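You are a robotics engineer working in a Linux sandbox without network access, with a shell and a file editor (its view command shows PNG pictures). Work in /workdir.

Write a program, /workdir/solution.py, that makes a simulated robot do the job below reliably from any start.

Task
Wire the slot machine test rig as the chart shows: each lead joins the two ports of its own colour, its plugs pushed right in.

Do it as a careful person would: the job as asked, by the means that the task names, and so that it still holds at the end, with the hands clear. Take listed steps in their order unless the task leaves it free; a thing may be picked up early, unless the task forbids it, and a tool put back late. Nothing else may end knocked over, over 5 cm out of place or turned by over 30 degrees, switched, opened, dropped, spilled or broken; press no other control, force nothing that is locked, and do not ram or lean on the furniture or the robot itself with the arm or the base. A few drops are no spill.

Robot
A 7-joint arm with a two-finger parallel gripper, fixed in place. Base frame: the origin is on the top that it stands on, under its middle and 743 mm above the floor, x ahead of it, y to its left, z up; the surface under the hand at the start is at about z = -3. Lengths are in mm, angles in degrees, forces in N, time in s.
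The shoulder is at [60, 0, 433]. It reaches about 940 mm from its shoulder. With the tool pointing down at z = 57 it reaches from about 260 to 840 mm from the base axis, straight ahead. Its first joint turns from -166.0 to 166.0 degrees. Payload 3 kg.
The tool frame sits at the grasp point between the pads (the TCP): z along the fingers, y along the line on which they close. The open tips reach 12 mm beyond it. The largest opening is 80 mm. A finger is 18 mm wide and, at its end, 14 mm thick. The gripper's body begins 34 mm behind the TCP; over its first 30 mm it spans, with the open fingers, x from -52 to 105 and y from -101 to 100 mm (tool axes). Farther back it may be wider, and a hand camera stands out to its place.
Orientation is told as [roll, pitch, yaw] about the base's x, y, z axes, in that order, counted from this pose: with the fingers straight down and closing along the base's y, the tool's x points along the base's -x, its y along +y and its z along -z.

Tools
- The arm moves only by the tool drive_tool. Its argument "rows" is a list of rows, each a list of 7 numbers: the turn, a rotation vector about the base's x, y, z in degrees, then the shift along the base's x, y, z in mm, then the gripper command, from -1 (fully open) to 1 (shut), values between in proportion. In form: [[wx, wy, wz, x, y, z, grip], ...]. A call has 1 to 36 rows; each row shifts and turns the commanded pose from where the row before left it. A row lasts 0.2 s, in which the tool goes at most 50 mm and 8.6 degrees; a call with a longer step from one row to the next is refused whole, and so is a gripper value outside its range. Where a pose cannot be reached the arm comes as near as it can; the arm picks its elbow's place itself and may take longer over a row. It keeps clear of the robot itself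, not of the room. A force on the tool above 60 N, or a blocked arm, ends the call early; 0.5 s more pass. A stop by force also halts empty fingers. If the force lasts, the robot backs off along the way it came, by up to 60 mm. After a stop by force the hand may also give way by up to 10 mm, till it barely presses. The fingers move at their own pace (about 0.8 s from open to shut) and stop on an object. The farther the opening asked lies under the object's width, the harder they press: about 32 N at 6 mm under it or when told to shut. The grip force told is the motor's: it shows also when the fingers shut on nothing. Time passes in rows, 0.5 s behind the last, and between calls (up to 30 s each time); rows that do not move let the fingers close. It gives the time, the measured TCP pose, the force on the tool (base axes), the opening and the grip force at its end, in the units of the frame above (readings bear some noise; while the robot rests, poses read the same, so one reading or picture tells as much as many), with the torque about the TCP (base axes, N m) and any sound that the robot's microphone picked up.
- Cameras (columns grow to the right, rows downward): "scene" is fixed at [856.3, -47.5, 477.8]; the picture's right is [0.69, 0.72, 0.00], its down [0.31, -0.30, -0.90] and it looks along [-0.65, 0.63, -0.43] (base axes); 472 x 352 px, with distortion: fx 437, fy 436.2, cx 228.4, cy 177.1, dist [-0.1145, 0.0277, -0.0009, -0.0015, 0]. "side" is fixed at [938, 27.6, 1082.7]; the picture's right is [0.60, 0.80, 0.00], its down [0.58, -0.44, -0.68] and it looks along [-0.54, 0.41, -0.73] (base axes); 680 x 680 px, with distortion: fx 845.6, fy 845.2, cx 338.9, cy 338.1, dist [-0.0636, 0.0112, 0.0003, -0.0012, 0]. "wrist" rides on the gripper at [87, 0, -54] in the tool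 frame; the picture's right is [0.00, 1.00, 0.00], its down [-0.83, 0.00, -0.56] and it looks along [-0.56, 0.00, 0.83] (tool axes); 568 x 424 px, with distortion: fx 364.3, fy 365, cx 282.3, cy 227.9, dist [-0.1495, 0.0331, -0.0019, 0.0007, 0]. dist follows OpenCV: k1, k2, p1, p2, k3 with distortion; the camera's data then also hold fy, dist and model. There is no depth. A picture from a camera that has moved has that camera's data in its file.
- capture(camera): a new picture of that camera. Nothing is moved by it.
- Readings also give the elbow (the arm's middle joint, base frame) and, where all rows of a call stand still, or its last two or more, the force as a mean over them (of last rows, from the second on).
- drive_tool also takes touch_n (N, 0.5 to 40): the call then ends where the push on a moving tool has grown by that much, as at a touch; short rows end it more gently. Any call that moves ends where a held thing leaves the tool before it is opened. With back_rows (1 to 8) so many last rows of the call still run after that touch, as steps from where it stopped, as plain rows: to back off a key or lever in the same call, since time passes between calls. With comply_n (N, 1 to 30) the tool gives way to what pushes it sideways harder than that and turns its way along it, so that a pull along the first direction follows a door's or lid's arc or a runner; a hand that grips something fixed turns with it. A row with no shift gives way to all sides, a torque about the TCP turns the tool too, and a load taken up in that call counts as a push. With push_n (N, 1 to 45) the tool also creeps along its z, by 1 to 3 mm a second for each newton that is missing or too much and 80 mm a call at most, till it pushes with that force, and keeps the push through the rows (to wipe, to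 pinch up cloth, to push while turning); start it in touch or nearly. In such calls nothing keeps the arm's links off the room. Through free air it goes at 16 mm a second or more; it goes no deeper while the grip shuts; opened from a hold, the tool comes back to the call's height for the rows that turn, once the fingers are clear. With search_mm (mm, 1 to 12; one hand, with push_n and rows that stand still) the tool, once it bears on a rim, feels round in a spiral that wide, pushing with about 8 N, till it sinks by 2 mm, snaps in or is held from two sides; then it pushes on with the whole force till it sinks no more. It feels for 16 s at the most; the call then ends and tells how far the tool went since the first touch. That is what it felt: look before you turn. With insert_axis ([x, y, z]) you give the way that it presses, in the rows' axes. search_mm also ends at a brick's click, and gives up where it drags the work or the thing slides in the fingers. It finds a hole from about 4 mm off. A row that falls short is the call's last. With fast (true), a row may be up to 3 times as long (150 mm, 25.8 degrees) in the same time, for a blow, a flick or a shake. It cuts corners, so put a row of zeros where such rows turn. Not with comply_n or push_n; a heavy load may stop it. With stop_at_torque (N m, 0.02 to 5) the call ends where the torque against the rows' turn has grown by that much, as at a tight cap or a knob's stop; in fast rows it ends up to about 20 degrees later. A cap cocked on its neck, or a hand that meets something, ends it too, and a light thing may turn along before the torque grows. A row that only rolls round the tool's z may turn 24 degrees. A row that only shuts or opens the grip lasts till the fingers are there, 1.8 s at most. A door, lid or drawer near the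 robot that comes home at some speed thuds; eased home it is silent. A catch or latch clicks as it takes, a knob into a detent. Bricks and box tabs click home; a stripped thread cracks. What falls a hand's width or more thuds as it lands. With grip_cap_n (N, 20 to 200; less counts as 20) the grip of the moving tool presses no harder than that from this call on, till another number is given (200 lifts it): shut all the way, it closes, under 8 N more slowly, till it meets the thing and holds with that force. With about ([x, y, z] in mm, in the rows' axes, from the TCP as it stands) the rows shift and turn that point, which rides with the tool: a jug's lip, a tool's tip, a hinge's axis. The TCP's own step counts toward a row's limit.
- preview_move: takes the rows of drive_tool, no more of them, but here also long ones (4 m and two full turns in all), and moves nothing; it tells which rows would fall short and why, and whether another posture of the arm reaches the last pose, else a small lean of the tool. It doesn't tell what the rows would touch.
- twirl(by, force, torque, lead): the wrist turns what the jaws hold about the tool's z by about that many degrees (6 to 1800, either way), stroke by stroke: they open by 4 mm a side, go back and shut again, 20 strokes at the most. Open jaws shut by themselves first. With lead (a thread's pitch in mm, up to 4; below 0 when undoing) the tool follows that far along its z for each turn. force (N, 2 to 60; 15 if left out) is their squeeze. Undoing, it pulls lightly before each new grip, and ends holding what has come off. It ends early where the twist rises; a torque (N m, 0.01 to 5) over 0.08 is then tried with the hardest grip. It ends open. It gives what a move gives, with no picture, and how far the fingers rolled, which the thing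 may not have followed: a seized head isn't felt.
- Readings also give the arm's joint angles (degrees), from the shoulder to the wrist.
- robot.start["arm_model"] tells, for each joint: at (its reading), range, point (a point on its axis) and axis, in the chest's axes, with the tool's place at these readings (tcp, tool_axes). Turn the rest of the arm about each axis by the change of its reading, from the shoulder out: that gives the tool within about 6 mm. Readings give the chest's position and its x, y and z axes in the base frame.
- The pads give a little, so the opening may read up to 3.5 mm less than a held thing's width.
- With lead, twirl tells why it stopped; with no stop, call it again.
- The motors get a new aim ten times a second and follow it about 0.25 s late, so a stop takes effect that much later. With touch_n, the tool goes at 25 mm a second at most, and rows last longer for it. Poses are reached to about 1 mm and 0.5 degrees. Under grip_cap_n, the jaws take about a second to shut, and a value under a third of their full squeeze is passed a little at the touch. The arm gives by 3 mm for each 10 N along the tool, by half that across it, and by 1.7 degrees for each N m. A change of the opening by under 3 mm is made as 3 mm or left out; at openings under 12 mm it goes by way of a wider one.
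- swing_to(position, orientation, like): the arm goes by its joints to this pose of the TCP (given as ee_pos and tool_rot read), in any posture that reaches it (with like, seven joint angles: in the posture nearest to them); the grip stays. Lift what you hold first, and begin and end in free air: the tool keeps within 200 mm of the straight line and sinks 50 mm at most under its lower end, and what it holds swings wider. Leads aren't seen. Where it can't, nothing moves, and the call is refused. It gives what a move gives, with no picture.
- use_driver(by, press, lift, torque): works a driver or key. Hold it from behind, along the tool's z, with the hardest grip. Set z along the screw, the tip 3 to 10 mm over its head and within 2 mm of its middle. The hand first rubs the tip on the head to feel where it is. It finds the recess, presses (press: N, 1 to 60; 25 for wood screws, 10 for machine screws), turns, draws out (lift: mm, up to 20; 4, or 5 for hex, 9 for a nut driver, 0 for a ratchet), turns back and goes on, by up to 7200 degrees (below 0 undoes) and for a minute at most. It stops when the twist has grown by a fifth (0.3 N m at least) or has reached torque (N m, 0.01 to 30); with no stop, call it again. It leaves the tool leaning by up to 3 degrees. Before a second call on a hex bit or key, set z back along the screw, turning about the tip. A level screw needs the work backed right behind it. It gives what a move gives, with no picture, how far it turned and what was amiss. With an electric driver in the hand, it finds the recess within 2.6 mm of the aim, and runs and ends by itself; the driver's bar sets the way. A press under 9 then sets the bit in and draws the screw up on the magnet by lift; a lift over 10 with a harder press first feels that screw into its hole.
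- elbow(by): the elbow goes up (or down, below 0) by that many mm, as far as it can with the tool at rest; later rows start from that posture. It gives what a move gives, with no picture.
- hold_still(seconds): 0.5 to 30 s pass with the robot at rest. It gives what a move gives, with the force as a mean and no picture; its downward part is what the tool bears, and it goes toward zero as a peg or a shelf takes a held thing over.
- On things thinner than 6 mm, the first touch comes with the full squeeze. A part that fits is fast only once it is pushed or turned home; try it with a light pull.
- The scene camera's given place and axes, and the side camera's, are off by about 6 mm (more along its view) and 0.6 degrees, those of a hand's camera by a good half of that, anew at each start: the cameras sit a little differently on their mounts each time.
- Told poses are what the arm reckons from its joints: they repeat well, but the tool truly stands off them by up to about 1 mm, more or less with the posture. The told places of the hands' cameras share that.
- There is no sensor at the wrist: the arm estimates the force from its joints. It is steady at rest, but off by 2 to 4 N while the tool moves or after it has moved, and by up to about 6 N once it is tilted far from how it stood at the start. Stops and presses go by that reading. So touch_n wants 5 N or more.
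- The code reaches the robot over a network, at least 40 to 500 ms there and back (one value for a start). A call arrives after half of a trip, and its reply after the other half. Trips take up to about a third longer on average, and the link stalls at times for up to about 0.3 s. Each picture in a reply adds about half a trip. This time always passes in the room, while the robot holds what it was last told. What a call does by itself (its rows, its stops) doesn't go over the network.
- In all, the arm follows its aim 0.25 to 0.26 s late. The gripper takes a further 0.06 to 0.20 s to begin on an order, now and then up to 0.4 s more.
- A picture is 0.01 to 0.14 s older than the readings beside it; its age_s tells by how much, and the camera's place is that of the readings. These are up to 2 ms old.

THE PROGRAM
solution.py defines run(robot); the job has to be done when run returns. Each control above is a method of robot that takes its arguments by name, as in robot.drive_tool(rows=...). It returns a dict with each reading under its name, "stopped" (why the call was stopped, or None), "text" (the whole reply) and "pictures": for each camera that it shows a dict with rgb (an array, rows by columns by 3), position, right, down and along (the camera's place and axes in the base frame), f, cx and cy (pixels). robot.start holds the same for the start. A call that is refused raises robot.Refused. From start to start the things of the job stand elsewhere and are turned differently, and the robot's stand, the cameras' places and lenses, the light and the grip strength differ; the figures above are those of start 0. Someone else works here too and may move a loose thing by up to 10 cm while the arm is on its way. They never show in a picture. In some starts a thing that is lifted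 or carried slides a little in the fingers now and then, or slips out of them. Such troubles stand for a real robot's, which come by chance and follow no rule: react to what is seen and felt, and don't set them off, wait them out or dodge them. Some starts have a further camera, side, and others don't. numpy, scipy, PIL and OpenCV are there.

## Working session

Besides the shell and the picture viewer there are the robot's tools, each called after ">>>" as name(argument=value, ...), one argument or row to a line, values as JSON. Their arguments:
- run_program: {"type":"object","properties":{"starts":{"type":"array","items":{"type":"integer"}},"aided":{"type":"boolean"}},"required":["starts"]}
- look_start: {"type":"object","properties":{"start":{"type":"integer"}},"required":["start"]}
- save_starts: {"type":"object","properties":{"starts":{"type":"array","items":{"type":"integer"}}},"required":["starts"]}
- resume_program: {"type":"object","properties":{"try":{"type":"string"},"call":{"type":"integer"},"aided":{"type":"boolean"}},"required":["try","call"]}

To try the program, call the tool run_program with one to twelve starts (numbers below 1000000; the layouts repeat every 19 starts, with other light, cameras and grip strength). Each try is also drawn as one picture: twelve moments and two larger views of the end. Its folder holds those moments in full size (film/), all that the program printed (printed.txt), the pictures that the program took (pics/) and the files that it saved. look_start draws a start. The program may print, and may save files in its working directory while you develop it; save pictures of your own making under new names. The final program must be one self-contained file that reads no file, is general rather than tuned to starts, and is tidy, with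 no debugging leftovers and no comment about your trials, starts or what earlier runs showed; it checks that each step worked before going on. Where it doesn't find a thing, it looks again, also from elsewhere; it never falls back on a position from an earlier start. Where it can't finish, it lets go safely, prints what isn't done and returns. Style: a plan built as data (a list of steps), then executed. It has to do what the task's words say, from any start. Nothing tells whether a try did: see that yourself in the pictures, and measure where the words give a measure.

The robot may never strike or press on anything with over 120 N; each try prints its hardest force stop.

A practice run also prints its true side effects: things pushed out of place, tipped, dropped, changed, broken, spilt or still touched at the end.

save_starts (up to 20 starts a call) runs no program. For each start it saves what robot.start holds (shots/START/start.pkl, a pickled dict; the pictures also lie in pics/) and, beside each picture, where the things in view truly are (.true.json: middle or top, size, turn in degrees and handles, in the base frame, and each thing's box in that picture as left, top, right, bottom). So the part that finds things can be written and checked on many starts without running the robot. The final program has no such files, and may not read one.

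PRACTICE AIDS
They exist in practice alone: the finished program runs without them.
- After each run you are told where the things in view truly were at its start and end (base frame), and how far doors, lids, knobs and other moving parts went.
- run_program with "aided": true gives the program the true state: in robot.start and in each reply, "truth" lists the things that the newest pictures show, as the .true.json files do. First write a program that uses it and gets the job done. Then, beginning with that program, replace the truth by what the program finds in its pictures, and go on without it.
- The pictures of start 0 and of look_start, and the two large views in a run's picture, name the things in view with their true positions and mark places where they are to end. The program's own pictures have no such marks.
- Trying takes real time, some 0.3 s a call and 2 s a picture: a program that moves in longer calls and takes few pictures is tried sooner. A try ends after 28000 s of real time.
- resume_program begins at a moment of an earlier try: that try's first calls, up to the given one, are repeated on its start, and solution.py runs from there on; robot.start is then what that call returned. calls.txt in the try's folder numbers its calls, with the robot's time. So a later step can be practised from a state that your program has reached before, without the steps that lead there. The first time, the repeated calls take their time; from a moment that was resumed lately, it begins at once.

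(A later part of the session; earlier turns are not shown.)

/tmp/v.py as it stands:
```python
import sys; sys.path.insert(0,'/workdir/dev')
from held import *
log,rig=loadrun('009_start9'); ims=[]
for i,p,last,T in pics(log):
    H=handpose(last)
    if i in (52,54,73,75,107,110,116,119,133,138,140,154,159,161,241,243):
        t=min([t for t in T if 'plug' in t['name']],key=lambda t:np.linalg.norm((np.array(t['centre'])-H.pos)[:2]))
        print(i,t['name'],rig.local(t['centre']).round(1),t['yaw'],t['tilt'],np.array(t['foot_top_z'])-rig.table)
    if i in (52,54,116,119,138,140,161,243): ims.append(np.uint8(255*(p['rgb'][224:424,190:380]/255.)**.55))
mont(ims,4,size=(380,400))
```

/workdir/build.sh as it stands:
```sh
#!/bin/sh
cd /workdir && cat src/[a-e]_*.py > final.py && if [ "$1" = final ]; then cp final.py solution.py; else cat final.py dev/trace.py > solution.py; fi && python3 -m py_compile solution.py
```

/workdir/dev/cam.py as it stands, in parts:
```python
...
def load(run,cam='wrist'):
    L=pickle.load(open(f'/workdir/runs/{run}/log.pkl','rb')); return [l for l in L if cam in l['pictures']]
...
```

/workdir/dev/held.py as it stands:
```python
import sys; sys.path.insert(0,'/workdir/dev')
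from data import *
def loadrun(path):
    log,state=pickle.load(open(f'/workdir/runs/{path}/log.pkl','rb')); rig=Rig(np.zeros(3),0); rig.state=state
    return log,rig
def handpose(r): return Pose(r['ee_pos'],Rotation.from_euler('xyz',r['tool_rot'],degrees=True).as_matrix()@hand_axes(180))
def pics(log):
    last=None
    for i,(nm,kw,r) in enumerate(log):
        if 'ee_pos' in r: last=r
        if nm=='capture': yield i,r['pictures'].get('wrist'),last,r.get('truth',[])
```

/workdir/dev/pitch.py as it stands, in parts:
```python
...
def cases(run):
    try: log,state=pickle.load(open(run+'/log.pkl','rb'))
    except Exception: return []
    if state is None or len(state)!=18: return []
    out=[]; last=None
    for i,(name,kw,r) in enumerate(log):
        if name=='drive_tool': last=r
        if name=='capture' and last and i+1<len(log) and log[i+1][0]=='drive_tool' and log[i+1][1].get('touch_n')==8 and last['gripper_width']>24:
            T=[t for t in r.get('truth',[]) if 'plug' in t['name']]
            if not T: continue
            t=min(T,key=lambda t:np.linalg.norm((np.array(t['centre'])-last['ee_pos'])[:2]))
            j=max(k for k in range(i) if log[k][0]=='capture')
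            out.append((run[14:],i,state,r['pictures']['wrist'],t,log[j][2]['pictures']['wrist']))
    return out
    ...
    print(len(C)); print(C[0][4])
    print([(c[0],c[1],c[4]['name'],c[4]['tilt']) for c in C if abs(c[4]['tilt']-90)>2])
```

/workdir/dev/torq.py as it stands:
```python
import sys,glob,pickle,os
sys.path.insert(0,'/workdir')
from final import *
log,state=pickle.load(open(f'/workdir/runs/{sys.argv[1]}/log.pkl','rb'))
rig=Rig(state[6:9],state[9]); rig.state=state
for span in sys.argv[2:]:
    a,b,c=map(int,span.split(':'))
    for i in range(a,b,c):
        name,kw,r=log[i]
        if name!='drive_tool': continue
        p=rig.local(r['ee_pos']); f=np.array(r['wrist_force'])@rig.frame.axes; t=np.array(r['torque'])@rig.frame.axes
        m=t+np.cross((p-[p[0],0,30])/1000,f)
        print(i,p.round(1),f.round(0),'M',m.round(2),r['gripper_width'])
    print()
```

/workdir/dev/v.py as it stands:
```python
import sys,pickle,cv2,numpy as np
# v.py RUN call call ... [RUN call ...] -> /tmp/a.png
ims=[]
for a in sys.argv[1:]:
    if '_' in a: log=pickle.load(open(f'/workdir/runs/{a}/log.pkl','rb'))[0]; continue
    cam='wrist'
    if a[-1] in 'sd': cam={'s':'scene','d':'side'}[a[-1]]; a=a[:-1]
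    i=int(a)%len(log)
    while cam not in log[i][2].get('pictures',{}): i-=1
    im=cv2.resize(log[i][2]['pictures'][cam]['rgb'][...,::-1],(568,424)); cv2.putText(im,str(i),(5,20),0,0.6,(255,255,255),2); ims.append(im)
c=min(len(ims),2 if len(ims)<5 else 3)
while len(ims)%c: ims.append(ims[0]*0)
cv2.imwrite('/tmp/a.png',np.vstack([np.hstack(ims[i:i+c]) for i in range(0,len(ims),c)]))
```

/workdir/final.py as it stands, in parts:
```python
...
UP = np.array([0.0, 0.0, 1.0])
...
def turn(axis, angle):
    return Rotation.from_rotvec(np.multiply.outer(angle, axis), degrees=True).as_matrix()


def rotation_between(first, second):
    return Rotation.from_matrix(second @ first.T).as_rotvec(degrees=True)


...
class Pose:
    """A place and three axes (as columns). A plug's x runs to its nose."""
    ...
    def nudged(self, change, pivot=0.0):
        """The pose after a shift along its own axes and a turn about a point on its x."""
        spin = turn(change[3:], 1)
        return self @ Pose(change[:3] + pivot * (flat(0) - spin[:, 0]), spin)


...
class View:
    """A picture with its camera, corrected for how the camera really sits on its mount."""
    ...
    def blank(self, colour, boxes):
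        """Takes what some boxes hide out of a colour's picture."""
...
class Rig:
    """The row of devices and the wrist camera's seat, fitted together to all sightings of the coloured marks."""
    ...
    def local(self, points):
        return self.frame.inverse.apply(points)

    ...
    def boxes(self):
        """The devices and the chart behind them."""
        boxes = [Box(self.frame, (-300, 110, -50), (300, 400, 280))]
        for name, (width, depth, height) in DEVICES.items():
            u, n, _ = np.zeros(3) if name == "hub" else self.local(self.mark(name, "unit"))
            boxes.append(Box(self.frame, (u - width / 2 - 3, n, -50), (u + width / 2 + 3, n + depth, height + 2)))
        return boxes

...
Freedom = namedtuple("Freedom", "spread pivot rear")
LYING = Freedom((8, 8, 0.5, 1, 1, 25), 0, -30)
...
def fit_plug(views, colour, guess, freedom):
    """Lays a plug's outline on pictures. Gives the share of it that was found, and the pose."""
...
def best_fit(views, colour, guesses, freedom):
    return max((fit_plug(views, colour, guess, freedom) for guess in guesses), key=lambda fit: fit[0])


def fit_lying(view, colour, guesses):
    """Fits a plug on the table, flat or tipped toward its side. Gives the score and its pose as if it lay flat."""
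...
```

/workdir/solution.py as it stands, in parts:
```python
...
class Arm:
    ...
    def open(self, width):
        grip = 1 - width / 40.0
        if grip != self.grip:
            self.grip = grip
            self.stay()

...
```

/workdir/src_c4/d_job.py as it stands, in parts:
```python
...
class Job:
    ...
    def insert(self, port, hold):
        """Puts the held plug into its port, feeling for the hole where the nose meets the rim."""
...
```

View /tmp/a.png

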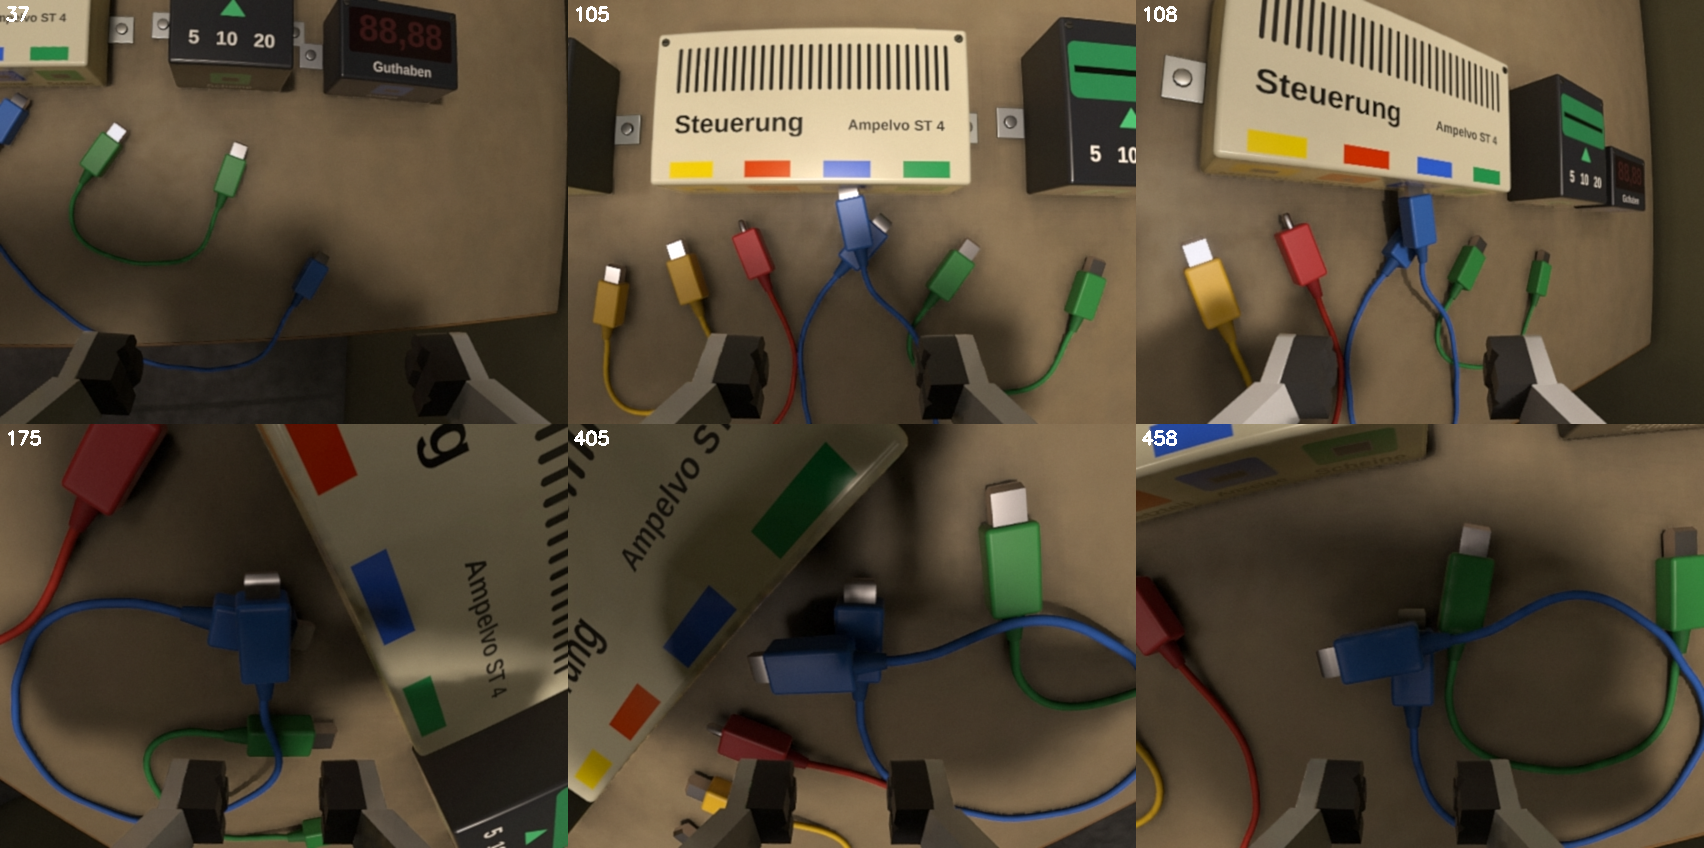

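```bash
cd /workdir && grep -n -A75 'make_room \[green hub' runs/035_start5701/say.txt | grep -v "no place\|^[0-9]*-recover\|^[0-9]*-connect \[green" | cut -c1-200 | head -50; grep -n 'overlook' runs/035_start5701/say.txt | head -12 | cut -c1-250
```

```text
72:make_room [green hub]
73-    overlook #271 redP(-53.0 -99.1 7.0 h-17) greenP(49.0 -67.6 7.0 h4) greenP(98.1 -79.5 7.0 h40)
74-  = plan_shift [G(22, 0, 0, -4, 0, 0) P(145.0 -80.0 7.0 h0)]
75-  pick greenP(98.1 -79.5 7.0 h40) G(22, 0, 0, -4, 0, 0)
76-  ref x-0.2 s0.91
77-  lay p(-4.2 0.0 9.1) P(145.0 -80.0 7.0 h0) 70
79-    overlook #292 redP(-53.5 -99.5 7.0 h-17) greenP(145.6 -70.7 7.0 h9) greenP(42.7 -69.7 7.0 h16)
80-  = plan_shift [G(14, 0, 0, -12, 4.5, 24) P(87.0 -65.0 7.0 h0)]
81-  pick greenP(42.7 -69.7 7.0 h16) G(14, 0, 0, -12, 4.5, 24)
82-  ref x-0.1 s0.19
83-  lay p(-12.1 0.0 12.0) P(87.0 -65.0 7.0 h0) 70
84-    #304 t428 [ 97.5 -75.5  66.5] F [-3.  1.  1.] w 17.5 {'touch_n': 14} TOUCH 
85-    !! lay #304 the plug caught on something or slipped out w 17.5 s0.19
87-  #306 t433 [  98.6 -101.6   29. ] F [-1.  3.  2.] w 17.5 {'touch_n': 8} TOUCH 
89-    overlook #313 redP(-53.5 -99.6 7.0 h-17) greenP(150.4 -64.8 7.0 h40) greenP(93.9 -74.2 7.0 h16)
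90-  = plan_shift [G(0, 6, 0, 9, 0, 0) P(87.0 -65.0 7.0 h0)]
91-  pick greenP(93.9 -74.2 7.0 h16) G(0, 6, 0, 9, 0, 0)
92-      #321 t455 [ 94.2 -64.6  20.1] F [1. 1. 1.] w 26.6 {'touch_n': 8} TOUCH 
93-      !! take #321 something is in the fingers' way w 26.6 s0.93
96-    overlook #325 redP(-53.3 -99.6 7.0 h-17) greenP(151.7 -64.5 7.0 h41) greenP(95.3 -74.8 7.0 h16)
97-  = plan_shift [None None]
98-  tug [green hub] arr Overview
99-    take P(131.3 -156.0 7.0 h70) G(0, 0, 0, 0, -1.6, 0)
100-      #329 t473 [ 131.3 -155.7   12.3] F [0. 1. 1.] w 16.6 {'touch_n': 8} TOUCH 
101-    overlook #338 redP(-53.4 -99.0 7.0 h-16) greenP(165.0 -256.4 7.0 h-78) greenP(135.1 -305.2 7.0 h-25) greenP(156.0 -274.4 7.0 h106)
102-    overlook #341 greenP(217.3 -403.7 7.0 h-7)
103-    overlook #344 greenP(222.7 -541.3 7.0 h86) greenP(214.8 -561.3 7.0 h-107) greenP(209.2 -575.6 7.0 h-112)
118-make_room [green unit]
140-make_room [red hub]
141-connect [red hub]
142-    overlook #347 redP(-53.1 -99.3 7.0 h-17) greenP(-2.8 -242.2 7.0 h93) greenP(10.6 -218.4 7.0 h-163) greenP(20.3 -183.4 7.0 h34)
143-  pick redP(-53.1 -99.3 7.0 h-17) G(22, 0, 0, -9, 4.5, 0)
144-      #352 t511 [ -57.4 -107.1   28.2] F [-2.  1. -1.] w 26.9 {'touch_n': 8} TOUCH 
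145-      !! take #352 something is in the fingers' way w 26.9 s0.74
147-connect [red hub]
2:overlook #35 redP(-16.6 -114.5 7.0 h-20) blueP(341.0 -53.3 7.0 h-3) blueP(-69.9 -413.6 7.0 h-81) blueP(31.6 -37.1 7.0 h24) greenP(228.9 -112.0 7.0 h-10) greenP(140.0 -93.4 7.0 h-5)
3:overlook #38 yellowP(-173.8 -87.6 7.0 h-47) redP(-22.8 -112.5 7.0 h-37) blueP(32.1 -36.9 7.0 h24) greenP(141.9 -93.2 7.0 h-7) greenP(232.0 -112.7 7.0 h-2)
4:overlook #41 yellowP(-284.7 -51.3 7.0 h-25) yellowP(-172.1 -87.8 7.0 h-48) redP(-22.0 -112.6 7.0 h-39) redP(-351.6 -104.2 7.0 h-23)
8:      overlook #44 blueP(340.9 -53.5 7.0 h-3) greenP(227.2 -113.4 7.0 h-11)
13:      overlook #69 redP(-23.2 -113.0 7.0 h-38) blueP(198.0 -52.0 7.0 h36) blueP(31.2 -35.8 7.0 h21) greenP(136.7 -99.4 7.0 h-7) greenP(227.5 -126.6 7.0 h-12)
46:    overlook #170 yellowP(-173.0 -88.2 7.0 h-48) yellowP(-284.8 -51.7 7.0 h-25) redP(-351.6 -104.4 7.0 h-24) redP(-52.3 -99.4 7.0 h-18) blueP(11.0 -64.6 7.0 h37)
55:    overlook #203 yellowP(-199.2 -95.3 7.0 h43) redP(-351.7 -104.9 7.0 h-23)
56:    overlook #206 yellowP(-199.6 -95.3 7.0 h44) redP(-351.0 -104.4 7.0 h-24) redP(-52.3 -99.5 7.0 h-18) blueP(7.1 -63.1 7.0 h47)
65:    overlook #239 yellowP(-139.1 -212.9 7.0 h22) redP(-53.6 -99.7 7.0 h-16) blueP(10.5 -64.5 7.0 h37) greenP(58.6 -106.8 7.0 h7) greenP(101.2 -106.7 7.0 h47)
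73:    overlook #271 redP(-53.0 -99.1 7.0 h-17) greenP(49.0 -67.6 7.0 h4) greenP(98.1 -79.5 7.0 h40)
79:    overlook #292 redP(-53.5 -99.5 7.0 h-17) greenP(145.6 -70.7 7.0 h9) greenP(42.7 -69.7 7.0 h16)
89:    overlook #313 redP(-53.5 -99.6 7.0 h-17) greenP(150.4 -64.8 7.0 h40) greenP(93.9 -74.2 7.0 h16)
```

```bash
cd /workdir && python3 dev/v.py 035_start5701 69 170 239 271 325 338
```

```text
(no output)
```

View /tmp/a.png

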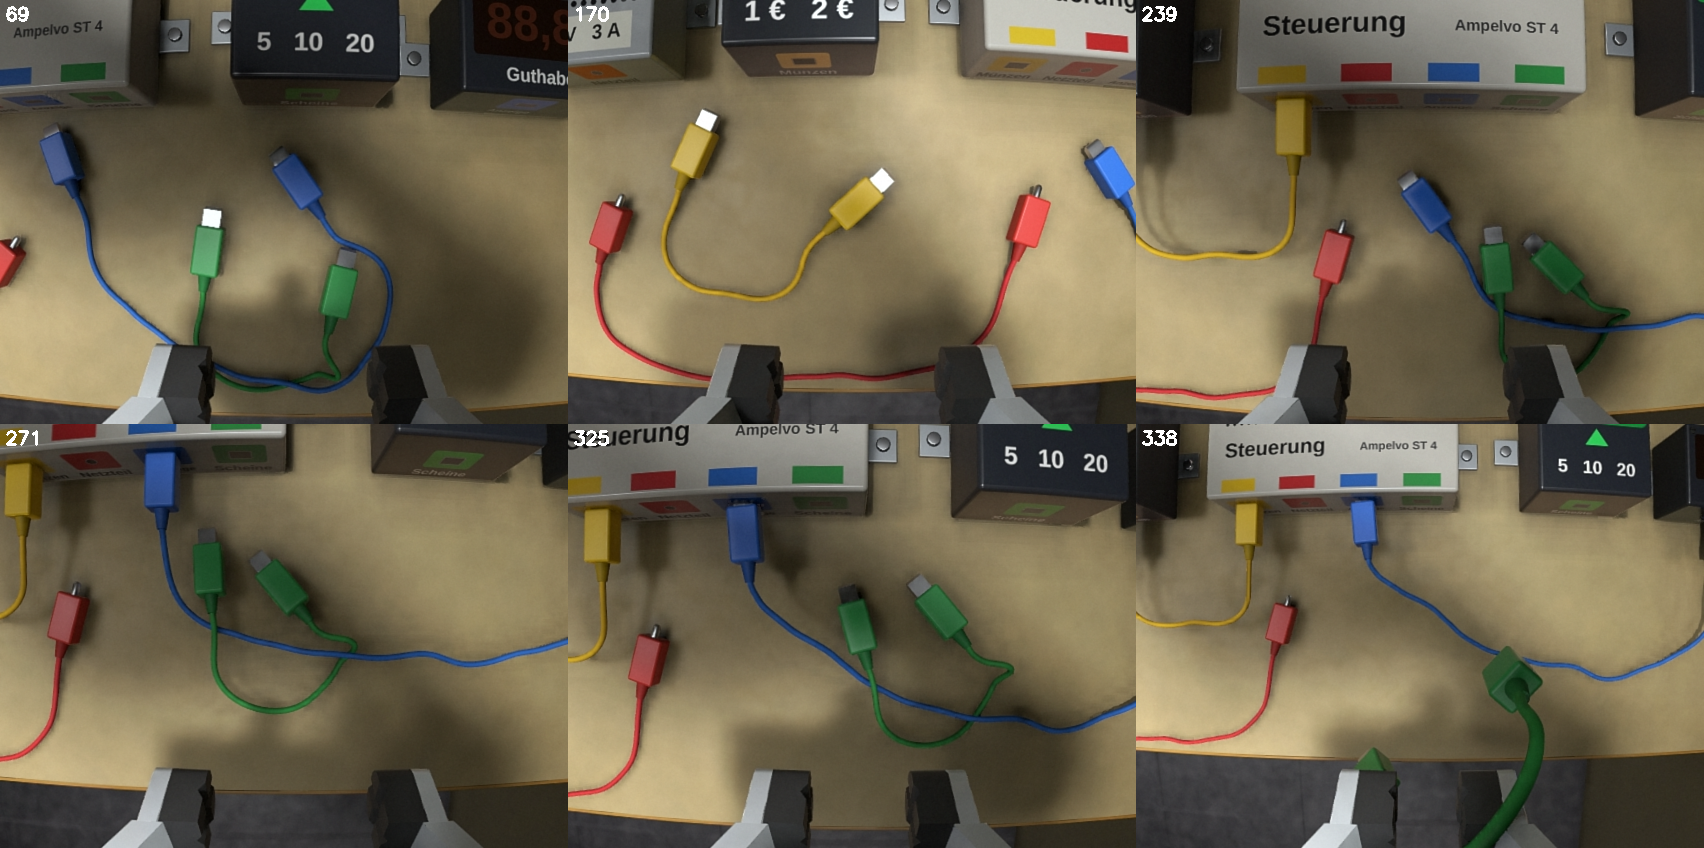

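```bash
cd /workdir && python3 dev/v.py 035_start5701 341 344 347 351; ls runs/035_start5701/film | head -40; python3 dev/torq.py 035_start5701 328:338:1; grep -n "thud" runs/035_start5701/say.txt | cut -c1-150
```

```text
00_0s.png
01_35s.png
02_82s.png
03_121s.png
04_169s.png
05_244s.png
06_334s.png
07_464s.png
08_636s.png
09_744s.png
10_871s.png
11_973s.png
328 [ 130.6 -155.3   77.4] [0. 1. 2.] M [-0.41  0.11  0.  ] 16.6
329 [ 131.3 -155.7   12.3] [0. 1. 1.] M [-0.29  0.19 -0.14] 16.6
330 [ 131.3 -156.7   12.4] [-1.  2.  3.] M [-0.58  0.17 -0.36] 1.9
331 [ 131.3 -156.6   12.4] [-1.  2.  4.] M [-0.6   0.2  -0.35] 2.9
332 [  72.6 -187.6   22.8] [-1.  2.  1.] M [-0.25  0.08 -0.18] 2.9
333 [  72.4 -186.9   12.5] [-1.  2.  1.] M [-0.28  0.09 -0.14] 2.9
334 [  72.4 -186.9   12.4] [-1.  2.  1.] M [-0.25  0.09 -0.17] 16.8
335 [  72.3 -186.6   77.3] [-1.  2. -0.] M [-0.1   0.02 -0.32] 16.8
337 [  72.5 -148.6  240.1] [ 0.  2. -1.] M [-0.48  0.17 -0.01] 16.8
```

View /tmp/a.png

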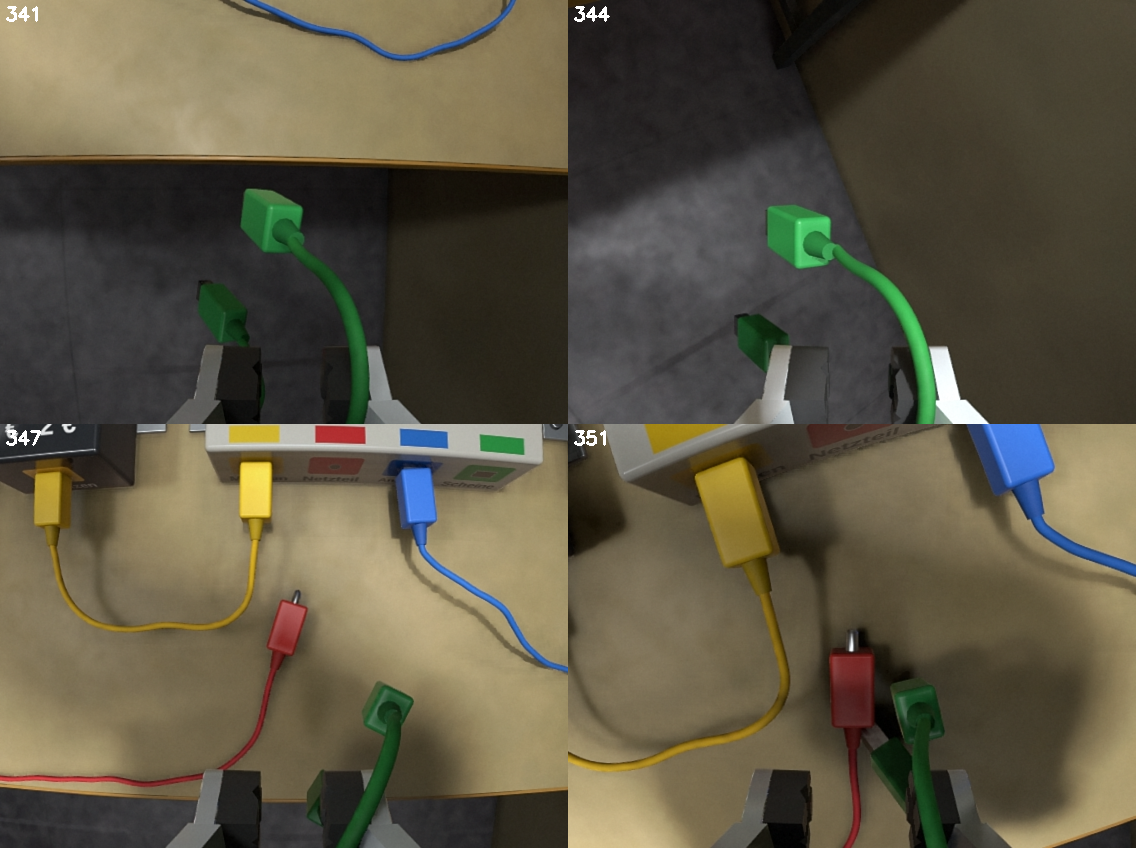

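```bash
cd /workdir && python3 -c "
import cv2
im=cv2.imread('runs/035_start5701/film/08_636s.png'); print(im.shape); cv2.imwrite('/tmp/a.png',im)"; grep -n '#4[0-9][0-9] t' runs/035_start5701/say.txt | cut -c1-100
```

```text
(400, 640, 3)
175:      #400 t578 [-96.  -59.3  37.7] F [-1.  1.  3.] w 26.9 {'touch_n': 8} TOUCH 
183:      #408 t591 [-100.1  -82.2   17.6] F [-2.  2.  3.] w 16.8 {'touch_n': 8} TOUCH 
192:      #426 t613 [-99.1 -62.8  34.4] F [-2.  3.  4.] w 26.6 {'touch_n': 8} TOUCH 
```

View /tmp/a.png

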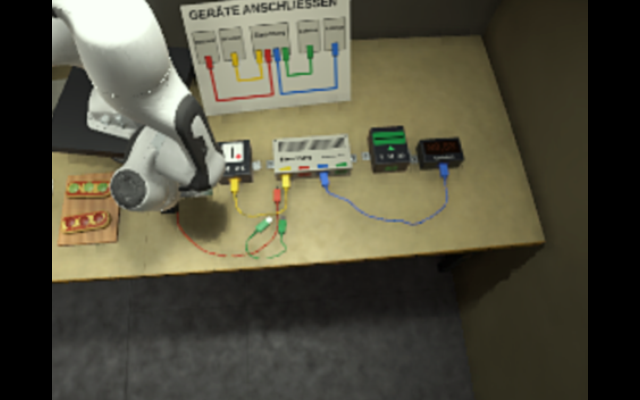

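```bash
cd /workdir && grep -n '' runs/035_start5701/calls.txt | sed -n '326,336p' | cut -c1-160; python3 - <<'EOF'
import pickle,numpy as np
log,state=pickle.load(open('/workdir/runs/035_start5701/log.pkl','rb'))
calls=[(log[i][0],log[i][1]) for i in range(329,336)]
for c in calls: print(c[0],{k:v for k,v in c[1].items() if k!='rows'},len(c[1]['rows']),np.round(np.sum(c[1]['rows'],0),1))
open('/workdir/solution.py','w').write('CALLS=%r\n'%calls+'''
def run(robot):
    for n,kw in CALLS:
        r=robot.drive_tool(**kw); print(r["gripper_width"],r["gripper_force"],end="; ")
        robot.capture(camera="wrist")
    robot.capture(camera="scene")
''')
EOF
sed -i '1i import numpy as np' solution.py
```

```text
326:326 463.8 s preview_move
327:327 464.9 s drive_tool
328:328 468.5 s drive_tool
329:329 473.0 s drive_tool
330:330 474.4 s drive_tool
331:331 475.2 s drive_tool
332:332 479.4 s drive_tool
333:333 480.8 s drive_tool
334:334 481.9 s drive_tool
335:335 485.1 s drive_tool
336:336 485.4 s preview_move
drive_tool {'grip_cap_n': 200, 'touch_n': 8} 17 [ -0.3  -0.2  -0.2   0.9  -0.5 -65.8   9.8]
drive_tool {'grip_cap_n': 20} 1 [ 0.1  0.1 -0.   0.1 -0.2 -0.7  1. ]
drive_tool {'grip_cap_n': 20} 1 [0. 0. 0. 0. 0. 0. 1.]
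drive_tool {'grip_cap_n': 20, 'touch_n': 10} 17 [  0.1  -0.  -44.5 -52.6 -41.1  11.2  17. ]
drive_tool {'grip_cap_n': 20, 'touch_n': 8} 4 [  0.   0.   0.   0.   0. -10.   4.]
drive_tool {'grip_cap_n': 20} 1 [0.  0.  0.  0.  0.  0.  0.6]
drive_tool {'grip_cap_n': 20, 'touch_n': 20} 13 [ 0.   0.   0.   0.   0.  64.6  7.5]
```

>>> resume_program(
  try="035_start5701",
  call=328,
)

```text
start 5701: the program ran to its end; ended at 487 s after 15 calls; force stops 0; side effects: rig green lead is still touched; picture: runs/036_start5701/film.png
truly, at the start (base frame, mm): red lead middle [335.0, -330.0, -3.0]; red plug middle [511.0, -217.0, 2.0], turned -26.0 degrees; red plug middle [187.0, -271.0, 2.0], turned -13.0 degrees; yellow lead middle [279.0, -278.0, -2.0]; yellow plug middle [360.0, -219.0, 2.0], turned -37.0 degrees; yellow plug middle [243.0, -205.0, 2.0], turned -15.0 degrees; green lead middle [723.0, -232.0, 4.0]; green plug middle [669.0, -166.0, 2.0], turned 5.0 degrees; green plug middle [759.0, -168.0, 5.0], turned 1.0 degrees; blue lead middle [732.0, -206.0, -2.0]; blue plug middle [552.0, -133.0, 2.0], turned 35.0 degrees; blue plug middle [857.0, -91.0, 2.0], turned 8.0 degrees; wiring chart middle [367.0, 202.0, 128.0], turned 13.0 degrees
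truly, at the end (base frame, mm): red lead middle [333.0, -333.0, -3.0]; red plug middle [479.0, -210.0, 2.0], turned -6.0 degrees; red plug middle [187.0, -271.0, 2.0], turned -13.0 degrees; yellow lead middle [393.0, -208.0, 18.0]; yellow plug middle [445.0, -131.0, 25.0], turned 10.0 degrees; yellow plug middle [314.0, -156.0, 25.0], turned 11.0 degrees; green lead middle [649.0, -252.0, 53.0]; green plug middle [635.0, -192.0, 20.0], turned -37.0 degrees; green plug middle [669.0, -203.0, 12.0], turned -16.0 degrees; blue lead middle [722.0, -177.0, 21.0]; blue plug middle [542.0, -116.0, 24.0], turned 16.0 degrees; blue plug middle [854.0, -54.0, 25.0], turned 8.0 degrees
truly, parts that move: white pizza box inner wall turns from 90 (shut) to 0 (open) degrees: 0 at the start, 0 to 0 on the way, 0 at the end
16.6 0.0; 1.9 45.5; 2.9 22.7; 2.9 24.0; 2.9 23.1; 16.8 0.0; 16.8 0.4;
```

```bash
cd /workdir && ls runs/036_start5701/pics | grep png; cat > dev/m.py <<'EOF'
import sys,cv2,numpy as np
ims=[cv2.resize(cv2.imread(p),(568,424)) for p in sys.argv[1:]]
c=min(len(ims),2 if len(ims)<5 else 3)
while len(ims)%c: ims.append(ims[0]*0)
cv2.imwrite('/tmp/a.png',np.vstack([np.hstack(ims[i:i+c]) for i in range(0,len(ims),c)]))
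EOF
python3 dev/m.py $(ls runs/036_start5701/pics/*wrist.png | tail -7 | sed -n '1p;3p;6p;7p')
```

```text
373_wrist.png
375_wrist.png
377_wrist.png
379_wrist.png
381_wrist.png
383_wrist.png
385_wrist.png
386_scene.png
```

View /tmp/a.png

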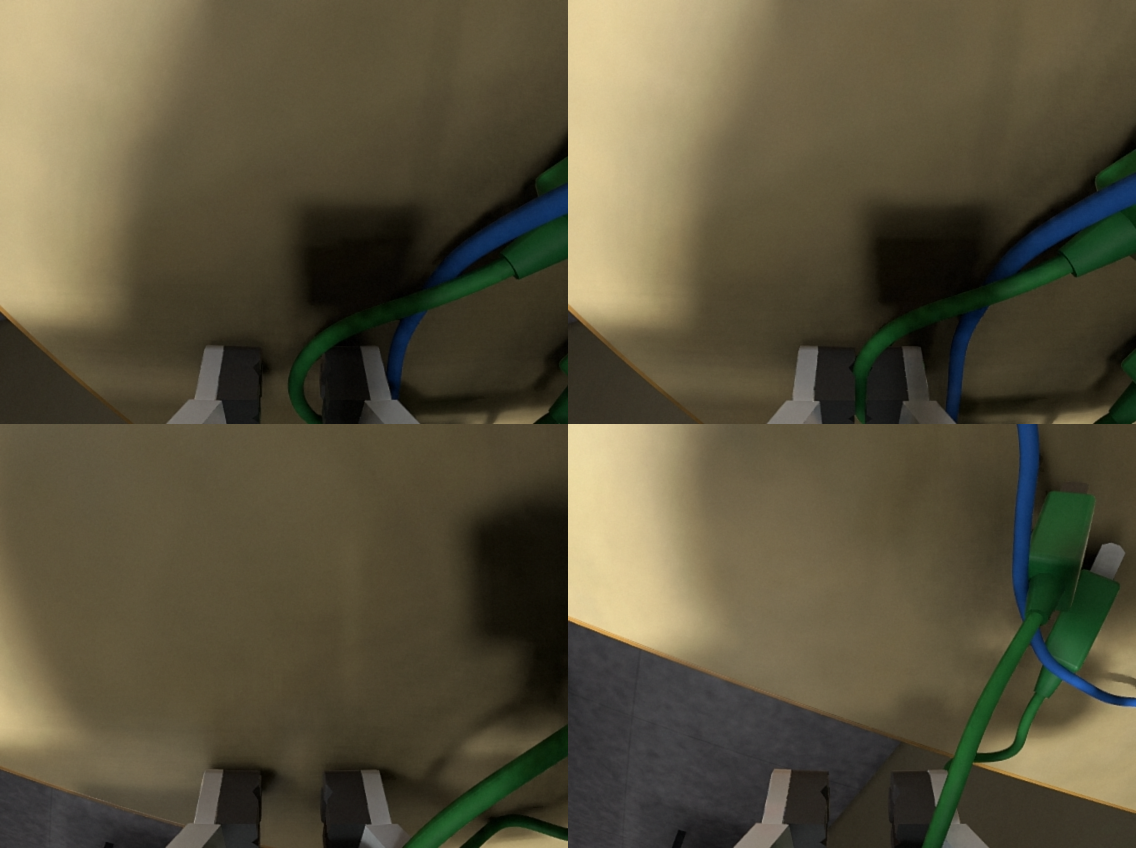

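```bash
cd /workdir && cat > dev/sweep.py <<'EOF'
import sys,glob,pickle,re
sys.path.insert(0,'/workdir')
from final import *
for run in [p for a in sys.argv[1:] for p in sorted(glob.glob(f'/workdir/runs/{a}*'))]:
    try: s=open(run+'/say.txt').read(); log,state=pickle.load(open(run+'/log.pkl','rb'))
    except Exception: continue
    if 'port_order [[blue unit]' not in s or ' R(' not in s: continue
    rig=Rig(state[6:9],state[9]); rig.state=state
    m=re.search(r'snap[^\n]*= None\n\s*inspect #(\d+)',s)
    if not m: continue
    k=int(m[1]); out=[]
    for col in ('green','red','blue'):
        def pos(rng):
            for i in rng:
                T=[t for t in log[i][2].get('truth',[]) if t['name']==col+' plug' and (col=='green' or abs(rig.local(t['centre'])[0])<170)] if log[i][0]=='capture' else []
                if len(T)==(2 if col=='green' else 1): return np.array([rig.local(t['centre'])[:2] for t in T])
        a,b=pos(range(1,k)),pos(range(k,len(log)))
        out.append(col[0]+' '+(' '.join('(%d,%d)%+d%+d'%(*p,*(q-p)) for p,q in zip(a,b)) if a is not None and b is not None else '?'))
    print(run[14:],int(run.split('start')[1])%19,*out)
EOF
./build.sh; python3 dev/sweep.py 029 030 031 032 033 034 035
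```

```text
029_start1 1 g (140,-94)-4+4 (228,-115)-19-36 r (-19,-114)+0+0 b (31,-40)-19+13
029_start5 5 g (68,-85)+0+0 (194,-56)+0+0 r (-26,-114)-3+1 b (-7,-82)+27-6
030_start10 10 g (121,-93)+0+0 (229,-100)+0+0 r (-90,-145)+0+0 b (26,-63)-16+18
030_start14 14 g (123,-140)+0+0 (229,-72)+0+0 r (-34,-136)+0+0 b (-3,-64)+14+1
030_start8 8 g (73,-32)+0+0 (191,-82)+0+0 r (-35,-125)-3-1 b (-18,-90)+18-2
031_start12 12 g (152,-33)+0+0 (203,-29)+0+0 r (-62,-30)+0+0 b (24,-109)+0+0
032_start12 12 g (152,-33)-81+16 (203,-28)-15-2 r (-63,-30)+0+0 b (1,-167)+33+150
032_start16 16 g (65,-98)+0+0 (194,-112)+0+0 r (-32,-188)+0+0 b (-47,-48)-3+21
032_start17 17 g (118,-42)+0+1 (181,-76)+0+0 r (-1,-182)+0+0 b ?
034_start1900 0 g (99,-48)+0+0 (173,-83)+0+0 r (-7,-64)+0+0 b (49,-82)-19-23
034_start2015 1 g (141,-92)-11-1 (229,-113)+29-62 r (-22,-113)+0+0 b (33,-39)-15-76
034_start3116 0 g (99,-47)+0+0 (172,-85)+0+0 r (-7,-64)+0+0 b (48,-81)+2-8
034_start4221 3 g (72,-88)+0+0 (203,-55)+0+0 r (-43,-82)+0+0 b (4,-69)+14-5
035_start5701 1 g (141,-92)-82-12 (229,-111)-130+6 r (-23,-112)-30+12 b (32,-38)-21-26
035_start5702 2 g (42,-103)+11+12 (185,-73)+15+31 r (41,-190)+0+0 b (-3,-54)+27-18
035_start5704 4 g (110,-75)+0+0 (224,-76)+0+0 r (-69,-118)+0+0 b (18,-109)+9+1
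035_start5709 9 g (112,-102)+0+0 (224,-86)+0+0 r (-38,-165)+0+0 b (-8,-94)+15-5
035_start5713 13 g (97,-60)-25+42 (205,-77)-38+23 r (-42,-45)-1+0 b ?
```

```bash
cd /workdir && sed -i "s/and i+1<len(log) and log\[i+1\]\[0\]=='drive_tool' and log\[i+1\]\[1\].get('touch_n')==8 and last\['gripper_width'\]>24/and 70<last['ee_pos'][2]-state[8]<98 and 24<last['gripper_width']<40/" dev/pitch.py && python3 - <<'EOF'
s=open('/workdir/dev/pitch.py').read()
s=s.replace("out.append((run[14:],i,state,r['pictures']['wrist'],t,log[j][2]['pictures']['wrist']))","""near=[u for u in T if np.linalg.norm((np.array(u['centre'])-last['ee_pos'])[:2])<22]
            if near: t=max(near,key=lambda u:u['centre'][2])
            out.append((run[14:],i,state,r['pictures']['wrist'],t,log[j][2]['pictures']['wrist']))""").replace("    print([(c[0]","    0 and print([(c[0]")
open('/workdir/dev/pitch.py','w').write(s)
EOF
python3 dev/pitch.py; cat > dev/pitch3.py <<'EOF'
import sys,glob,pickle,os
sys.path.insert(0,'/workdir')
from final import *
from multiprocessing import Pool
C=pickle.load(open('/tmp/picks.pkl','rb'))
RAISED=Freedom((3,3,3,6,10,5),15,-30)
def one(c):
    run,i,state,pic,t,prev=c
    rig=Rig(state[6:9],state[9]); rig.state=state
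    colour=t['name'].split()[0]
    v=View(pic,rig.mount); v0=View(prev,rig.mount)
    if rig.local(v.eye)[1]>0: v.blank(colour,rig.boxes()[1:])
    g=Pose([*t['centre'][:2],rig.table+7],turn(UP,t['yaw']+90))
    s0,p0=fit_lying(v0,colour,[g,Pose(g.pos,turn(UP,t['yaw']-90))])
    s,p=fit_lying(v,colour,[p0])
    sf,pf=fit_plug([v0,v],colour,p0,LYING)
    s2,p2=best_fit([v0,v],colour,[p0.nudged(np.r_[0,0,dz,0,a,0],15) for dz,a in ((0,8),(14,0),(14,-20))],RAISED)
    s2,p2=fit_plug([v0,v],colour,p2,RAISED)
    d=p0.inverse@p2
    return (run,i,colour,90-t['tilt'],round(t['centre'][2]-rig.table-7,1),'|',*np.round([s0,s,np.linalg.norm(p.pos-p0.pos),sf],2),'|',*np.round([s2,*rotation_between(np.eye(3),d.axes)[:2],d.pos[2]],2))
with Pool(2) as P: res=P.map(one,C)
for r in res:
    s,sf,s2,pitch,dz=r[7],r[9],r[11],r[13],r[14]
    fire=s2>sf+0.07 and (abs(pitch)>7 or dz>3.5) and s2>0.5
    if abs(r[3])>7 or r[4]>3.5 or fire: print('F' if fire else '-',*r)
EOF
python3 dev/pitch3.py
```

```text
408
{'name': 'blue plug', 'centre': [76.0, 817.0, 4.0], 'size': [19.0, 14.0, 55.0], 'yaw': 75.0, 'tilt': 90, 'foot_top_z': [-3.0, 11.0]}
F 025_start1 70 blue 10 2.8 | 0.92 0.88 2.24 0.86 | 1.0 -0.52 6.68 6.28
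- 028_start1 61 blue 9 3.0 | 0.91 0.92 2.06 0.94 | 1.0 -0.85 6.61 5.77
- 029_start1 370 green 8 1.8 | 1.0 1.0 1.01 1.0 | 1.0 0.24 4.16 0.26
F 029_start1 391 green 3 3.8 | 1.0 0.84 1.71 0.66 | 0.84 3.28 -2.54 8.7
F 029_start1 397 green 3 3.8 | 0.72 0.9 1.58 0.68 | 0.95 14.79 -0.21 5.44
F 029_start1 403 green 3 3.8 | 0.96 0.9 1.33 0.66 | 0.95 15.79 0.87 4.73
F 029_start1 409 green 3 3.8 | 0.93 0.9 0.98 0.67 | 0.98 16.27 1.36 4.63
F 029_start1 506 green 3 3.8 | 0.93 0.9 1.43 0.67 | 0.98 14.94 0.32 5.3
F 029_start1 520 green 3 3.8 | 0.79 0.9 1.53 0.71 | 0.95 14.98 -0.9 5.56
F 029_start1 526 green 3 3.8 | 0.93 0.89 1.25 0.68 | 0.96 15.05 0.1 4.98
- 030_start12 70 blue -2 4.7 | 0.86 0.9 0.65 0.67 | 0.74 -7.08 0.75 4.82
F 031_start12 49 blue 0 2.3 | 0.68 0.77 1.42 0.4 | 0.93 -91.28 -2.34 4.24
F 033_start17 106 blue -5 7.0 | 0.91 0.82 2.44 0.62 | 0.93 1.07 -2.07 7.96
- 034_start2015 344 green 8 1.4 | 1.0 0.91 1.07 0.93 | 0.93 -1.78 5.72 0.96
F 034_start2015 362 green 12 2.4 | 1.0 0.77 2.02 0.79 | 1.0 2.95 11.49 1.45
F 034_start2015 421 green 13 3.4 | 1.0 0.77 1.77 0.79 | 1.0 -0.07 11.34 1.15
F 035_start5701 278 green 10 2.8 | 1.0 0.77 2.72 0.86 | 0.97 4.43 8.18 3.71
F 035_start5701 299 green 11 2.8 | 1.0 0.75 1.75 0.7 | 0.8 -4.21 11.24 4.25
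F 035_start5701 320 green 9 2.8 | 1.0 0.83 1.15 0.73 | 0.96 -0.71 8.12 3.19
F 035_start5701 547 green 9 1.8 | 0.96 0.75 2.93 0.82 | 0.93 0.65 8.19 2.61
F 035_start5701 565 green 9 1.8 | 1.0 0.79 2.76 0.79 | 0.92 0.26 8.01 2.82
F 035_start5701 627 green 12 2.8 | 0.87 0.36 6.01 0.56 | 0.64 -2.97 7.32 4.67
F 035_start5701 636 green 12 2.8 | 0.87 0.37 5.87 0.52 | 0.69 -3.11 7.87 4.45
F 035_start5713 175 blue 0 14.8 | 0.72 0.44 16.53 0.55 | 0.73 1.39 0.87 15.72
F 035_start5713 222 blue -4 5.8 | 0.97 0.74 0.59 0.81 | 0.91 1.44 1.36 5.31
F 035_start5713 376 blue 0 14.8 | 0.45 0.25 5.19 0.46 | 0.54 0.4 -0.79 15.51
F 035_start5713 405 blue 2 14.8 | 0.46 0.22 10.77 0.14 | 0.56 -0.48 1.09 14.99
F 035_start5713 440 blue 0 14.8 | 0.54 0.47 0.99 0.36 | 0.64 3.4 1.14 15.84
F 035_start5713 467 blue 0 14.8 | 0.58 0.45 17.03 0.25 | 0.62 1.91 2.24 15.59
```

```bash
cd /workdir && python3 - <<'EOF'
import pickle,numpy as np
log,state=pickle.load(open('/workdir/runs/035_start5701/log.pkl','rb'))
calls=[(log[i][0],log[i][1]) for i in range(329,333)]
open('/workdir/solution.py','w').write('import numpy as np\nCALLS=%r\n'%calls+'''
def run(robot):
    for n,kw in CALLS:
        r=robot.drive_tool(**kw)
    robot.drive_tool(rows=[[0,0,0,0,0,5,1]]*7,touch_n=10)
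    robot.drive_tool(rows=[[0,0,0,0,0,0,0.575]])
    robot.capture(camera="wrist")
    robot.drive_tool(rows=[[0,0,0,0,0,5,0.575]]*10,touch_n=10)
    robot.capture(camera="wrist")
''')
EOF
```

```text
(no output)
```

>>> resume_program(
  try="035_start5701",
  call=328,
)

```text
start 5701: the program ran to its end; ended at 486 s after 9 calls; force stops 0; side effects: none; picture: runs/037_start5701/film.png
truly, at the start (base frame, mm): red lead middle [335.0, -330.0, -3.0]; red plug middle [511.0, -217.0, 2.0], turned -26.0 degrees; red plug middle [187.0, -271.0, 2.0], turned -13.0 degrees; yellow lead middle [279.0, -278.0, -2.0]; yellow plug middle [360.0, -219.0, 2.0], turned -37.0 degrees; yellow plug middle [243.0, -205.0, 2.0], turned -15.0 degrees; green lead middle [723.0, -232.0, 4.0]; green plug middle [669.0, -166.0, 2.0], turned 5.0 degrees; green plug middle [759.0, -168.0, 5.0], turned 1.0 degrees; blue lead middle [732.0, -206.0, -2.0]; blue plug middle [552.0, -133.0, 2.0], turned 35.0 degrees; blue plug middle [857.0, -91.0, 2.0], turned 8.0 degrees; wiring chart middle [367.0, 202.0, 128.0], turned 13.0 degrees
truly, at the end (base frame, mm): red lead middle [333.0, -333.0, -3.0]; red plug middle [479.0, -210.0, 2.0], turned -6.0 degrees; red plug middle [187.0, -271.0, 2.0], turned -13.0 degrees; yellow lead middle [393.0, -208.0, 18.0]; yellow plug middle [445.0, -131.0, 25.0], turned 10.0 degrees; yellow plug middle [314.0, -156.0, 25.0], turned 11.0 degrees; green lead middle [659.0, -226.0, 13.0]; green plug middle [649.0, -159.0, 8.0], turned -28.0 degrees; green plug middle [681.0, -166.0, 3.0], turned 9.0 degrees; blue lead middle [732.0, -170.0, 11.0]; blue plug middle [542.0, -116.0, 24.0], turned 15.0 degrees; blue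 plug middle [854.0, -54.0, 25.0], turned 8.0 degrees
```

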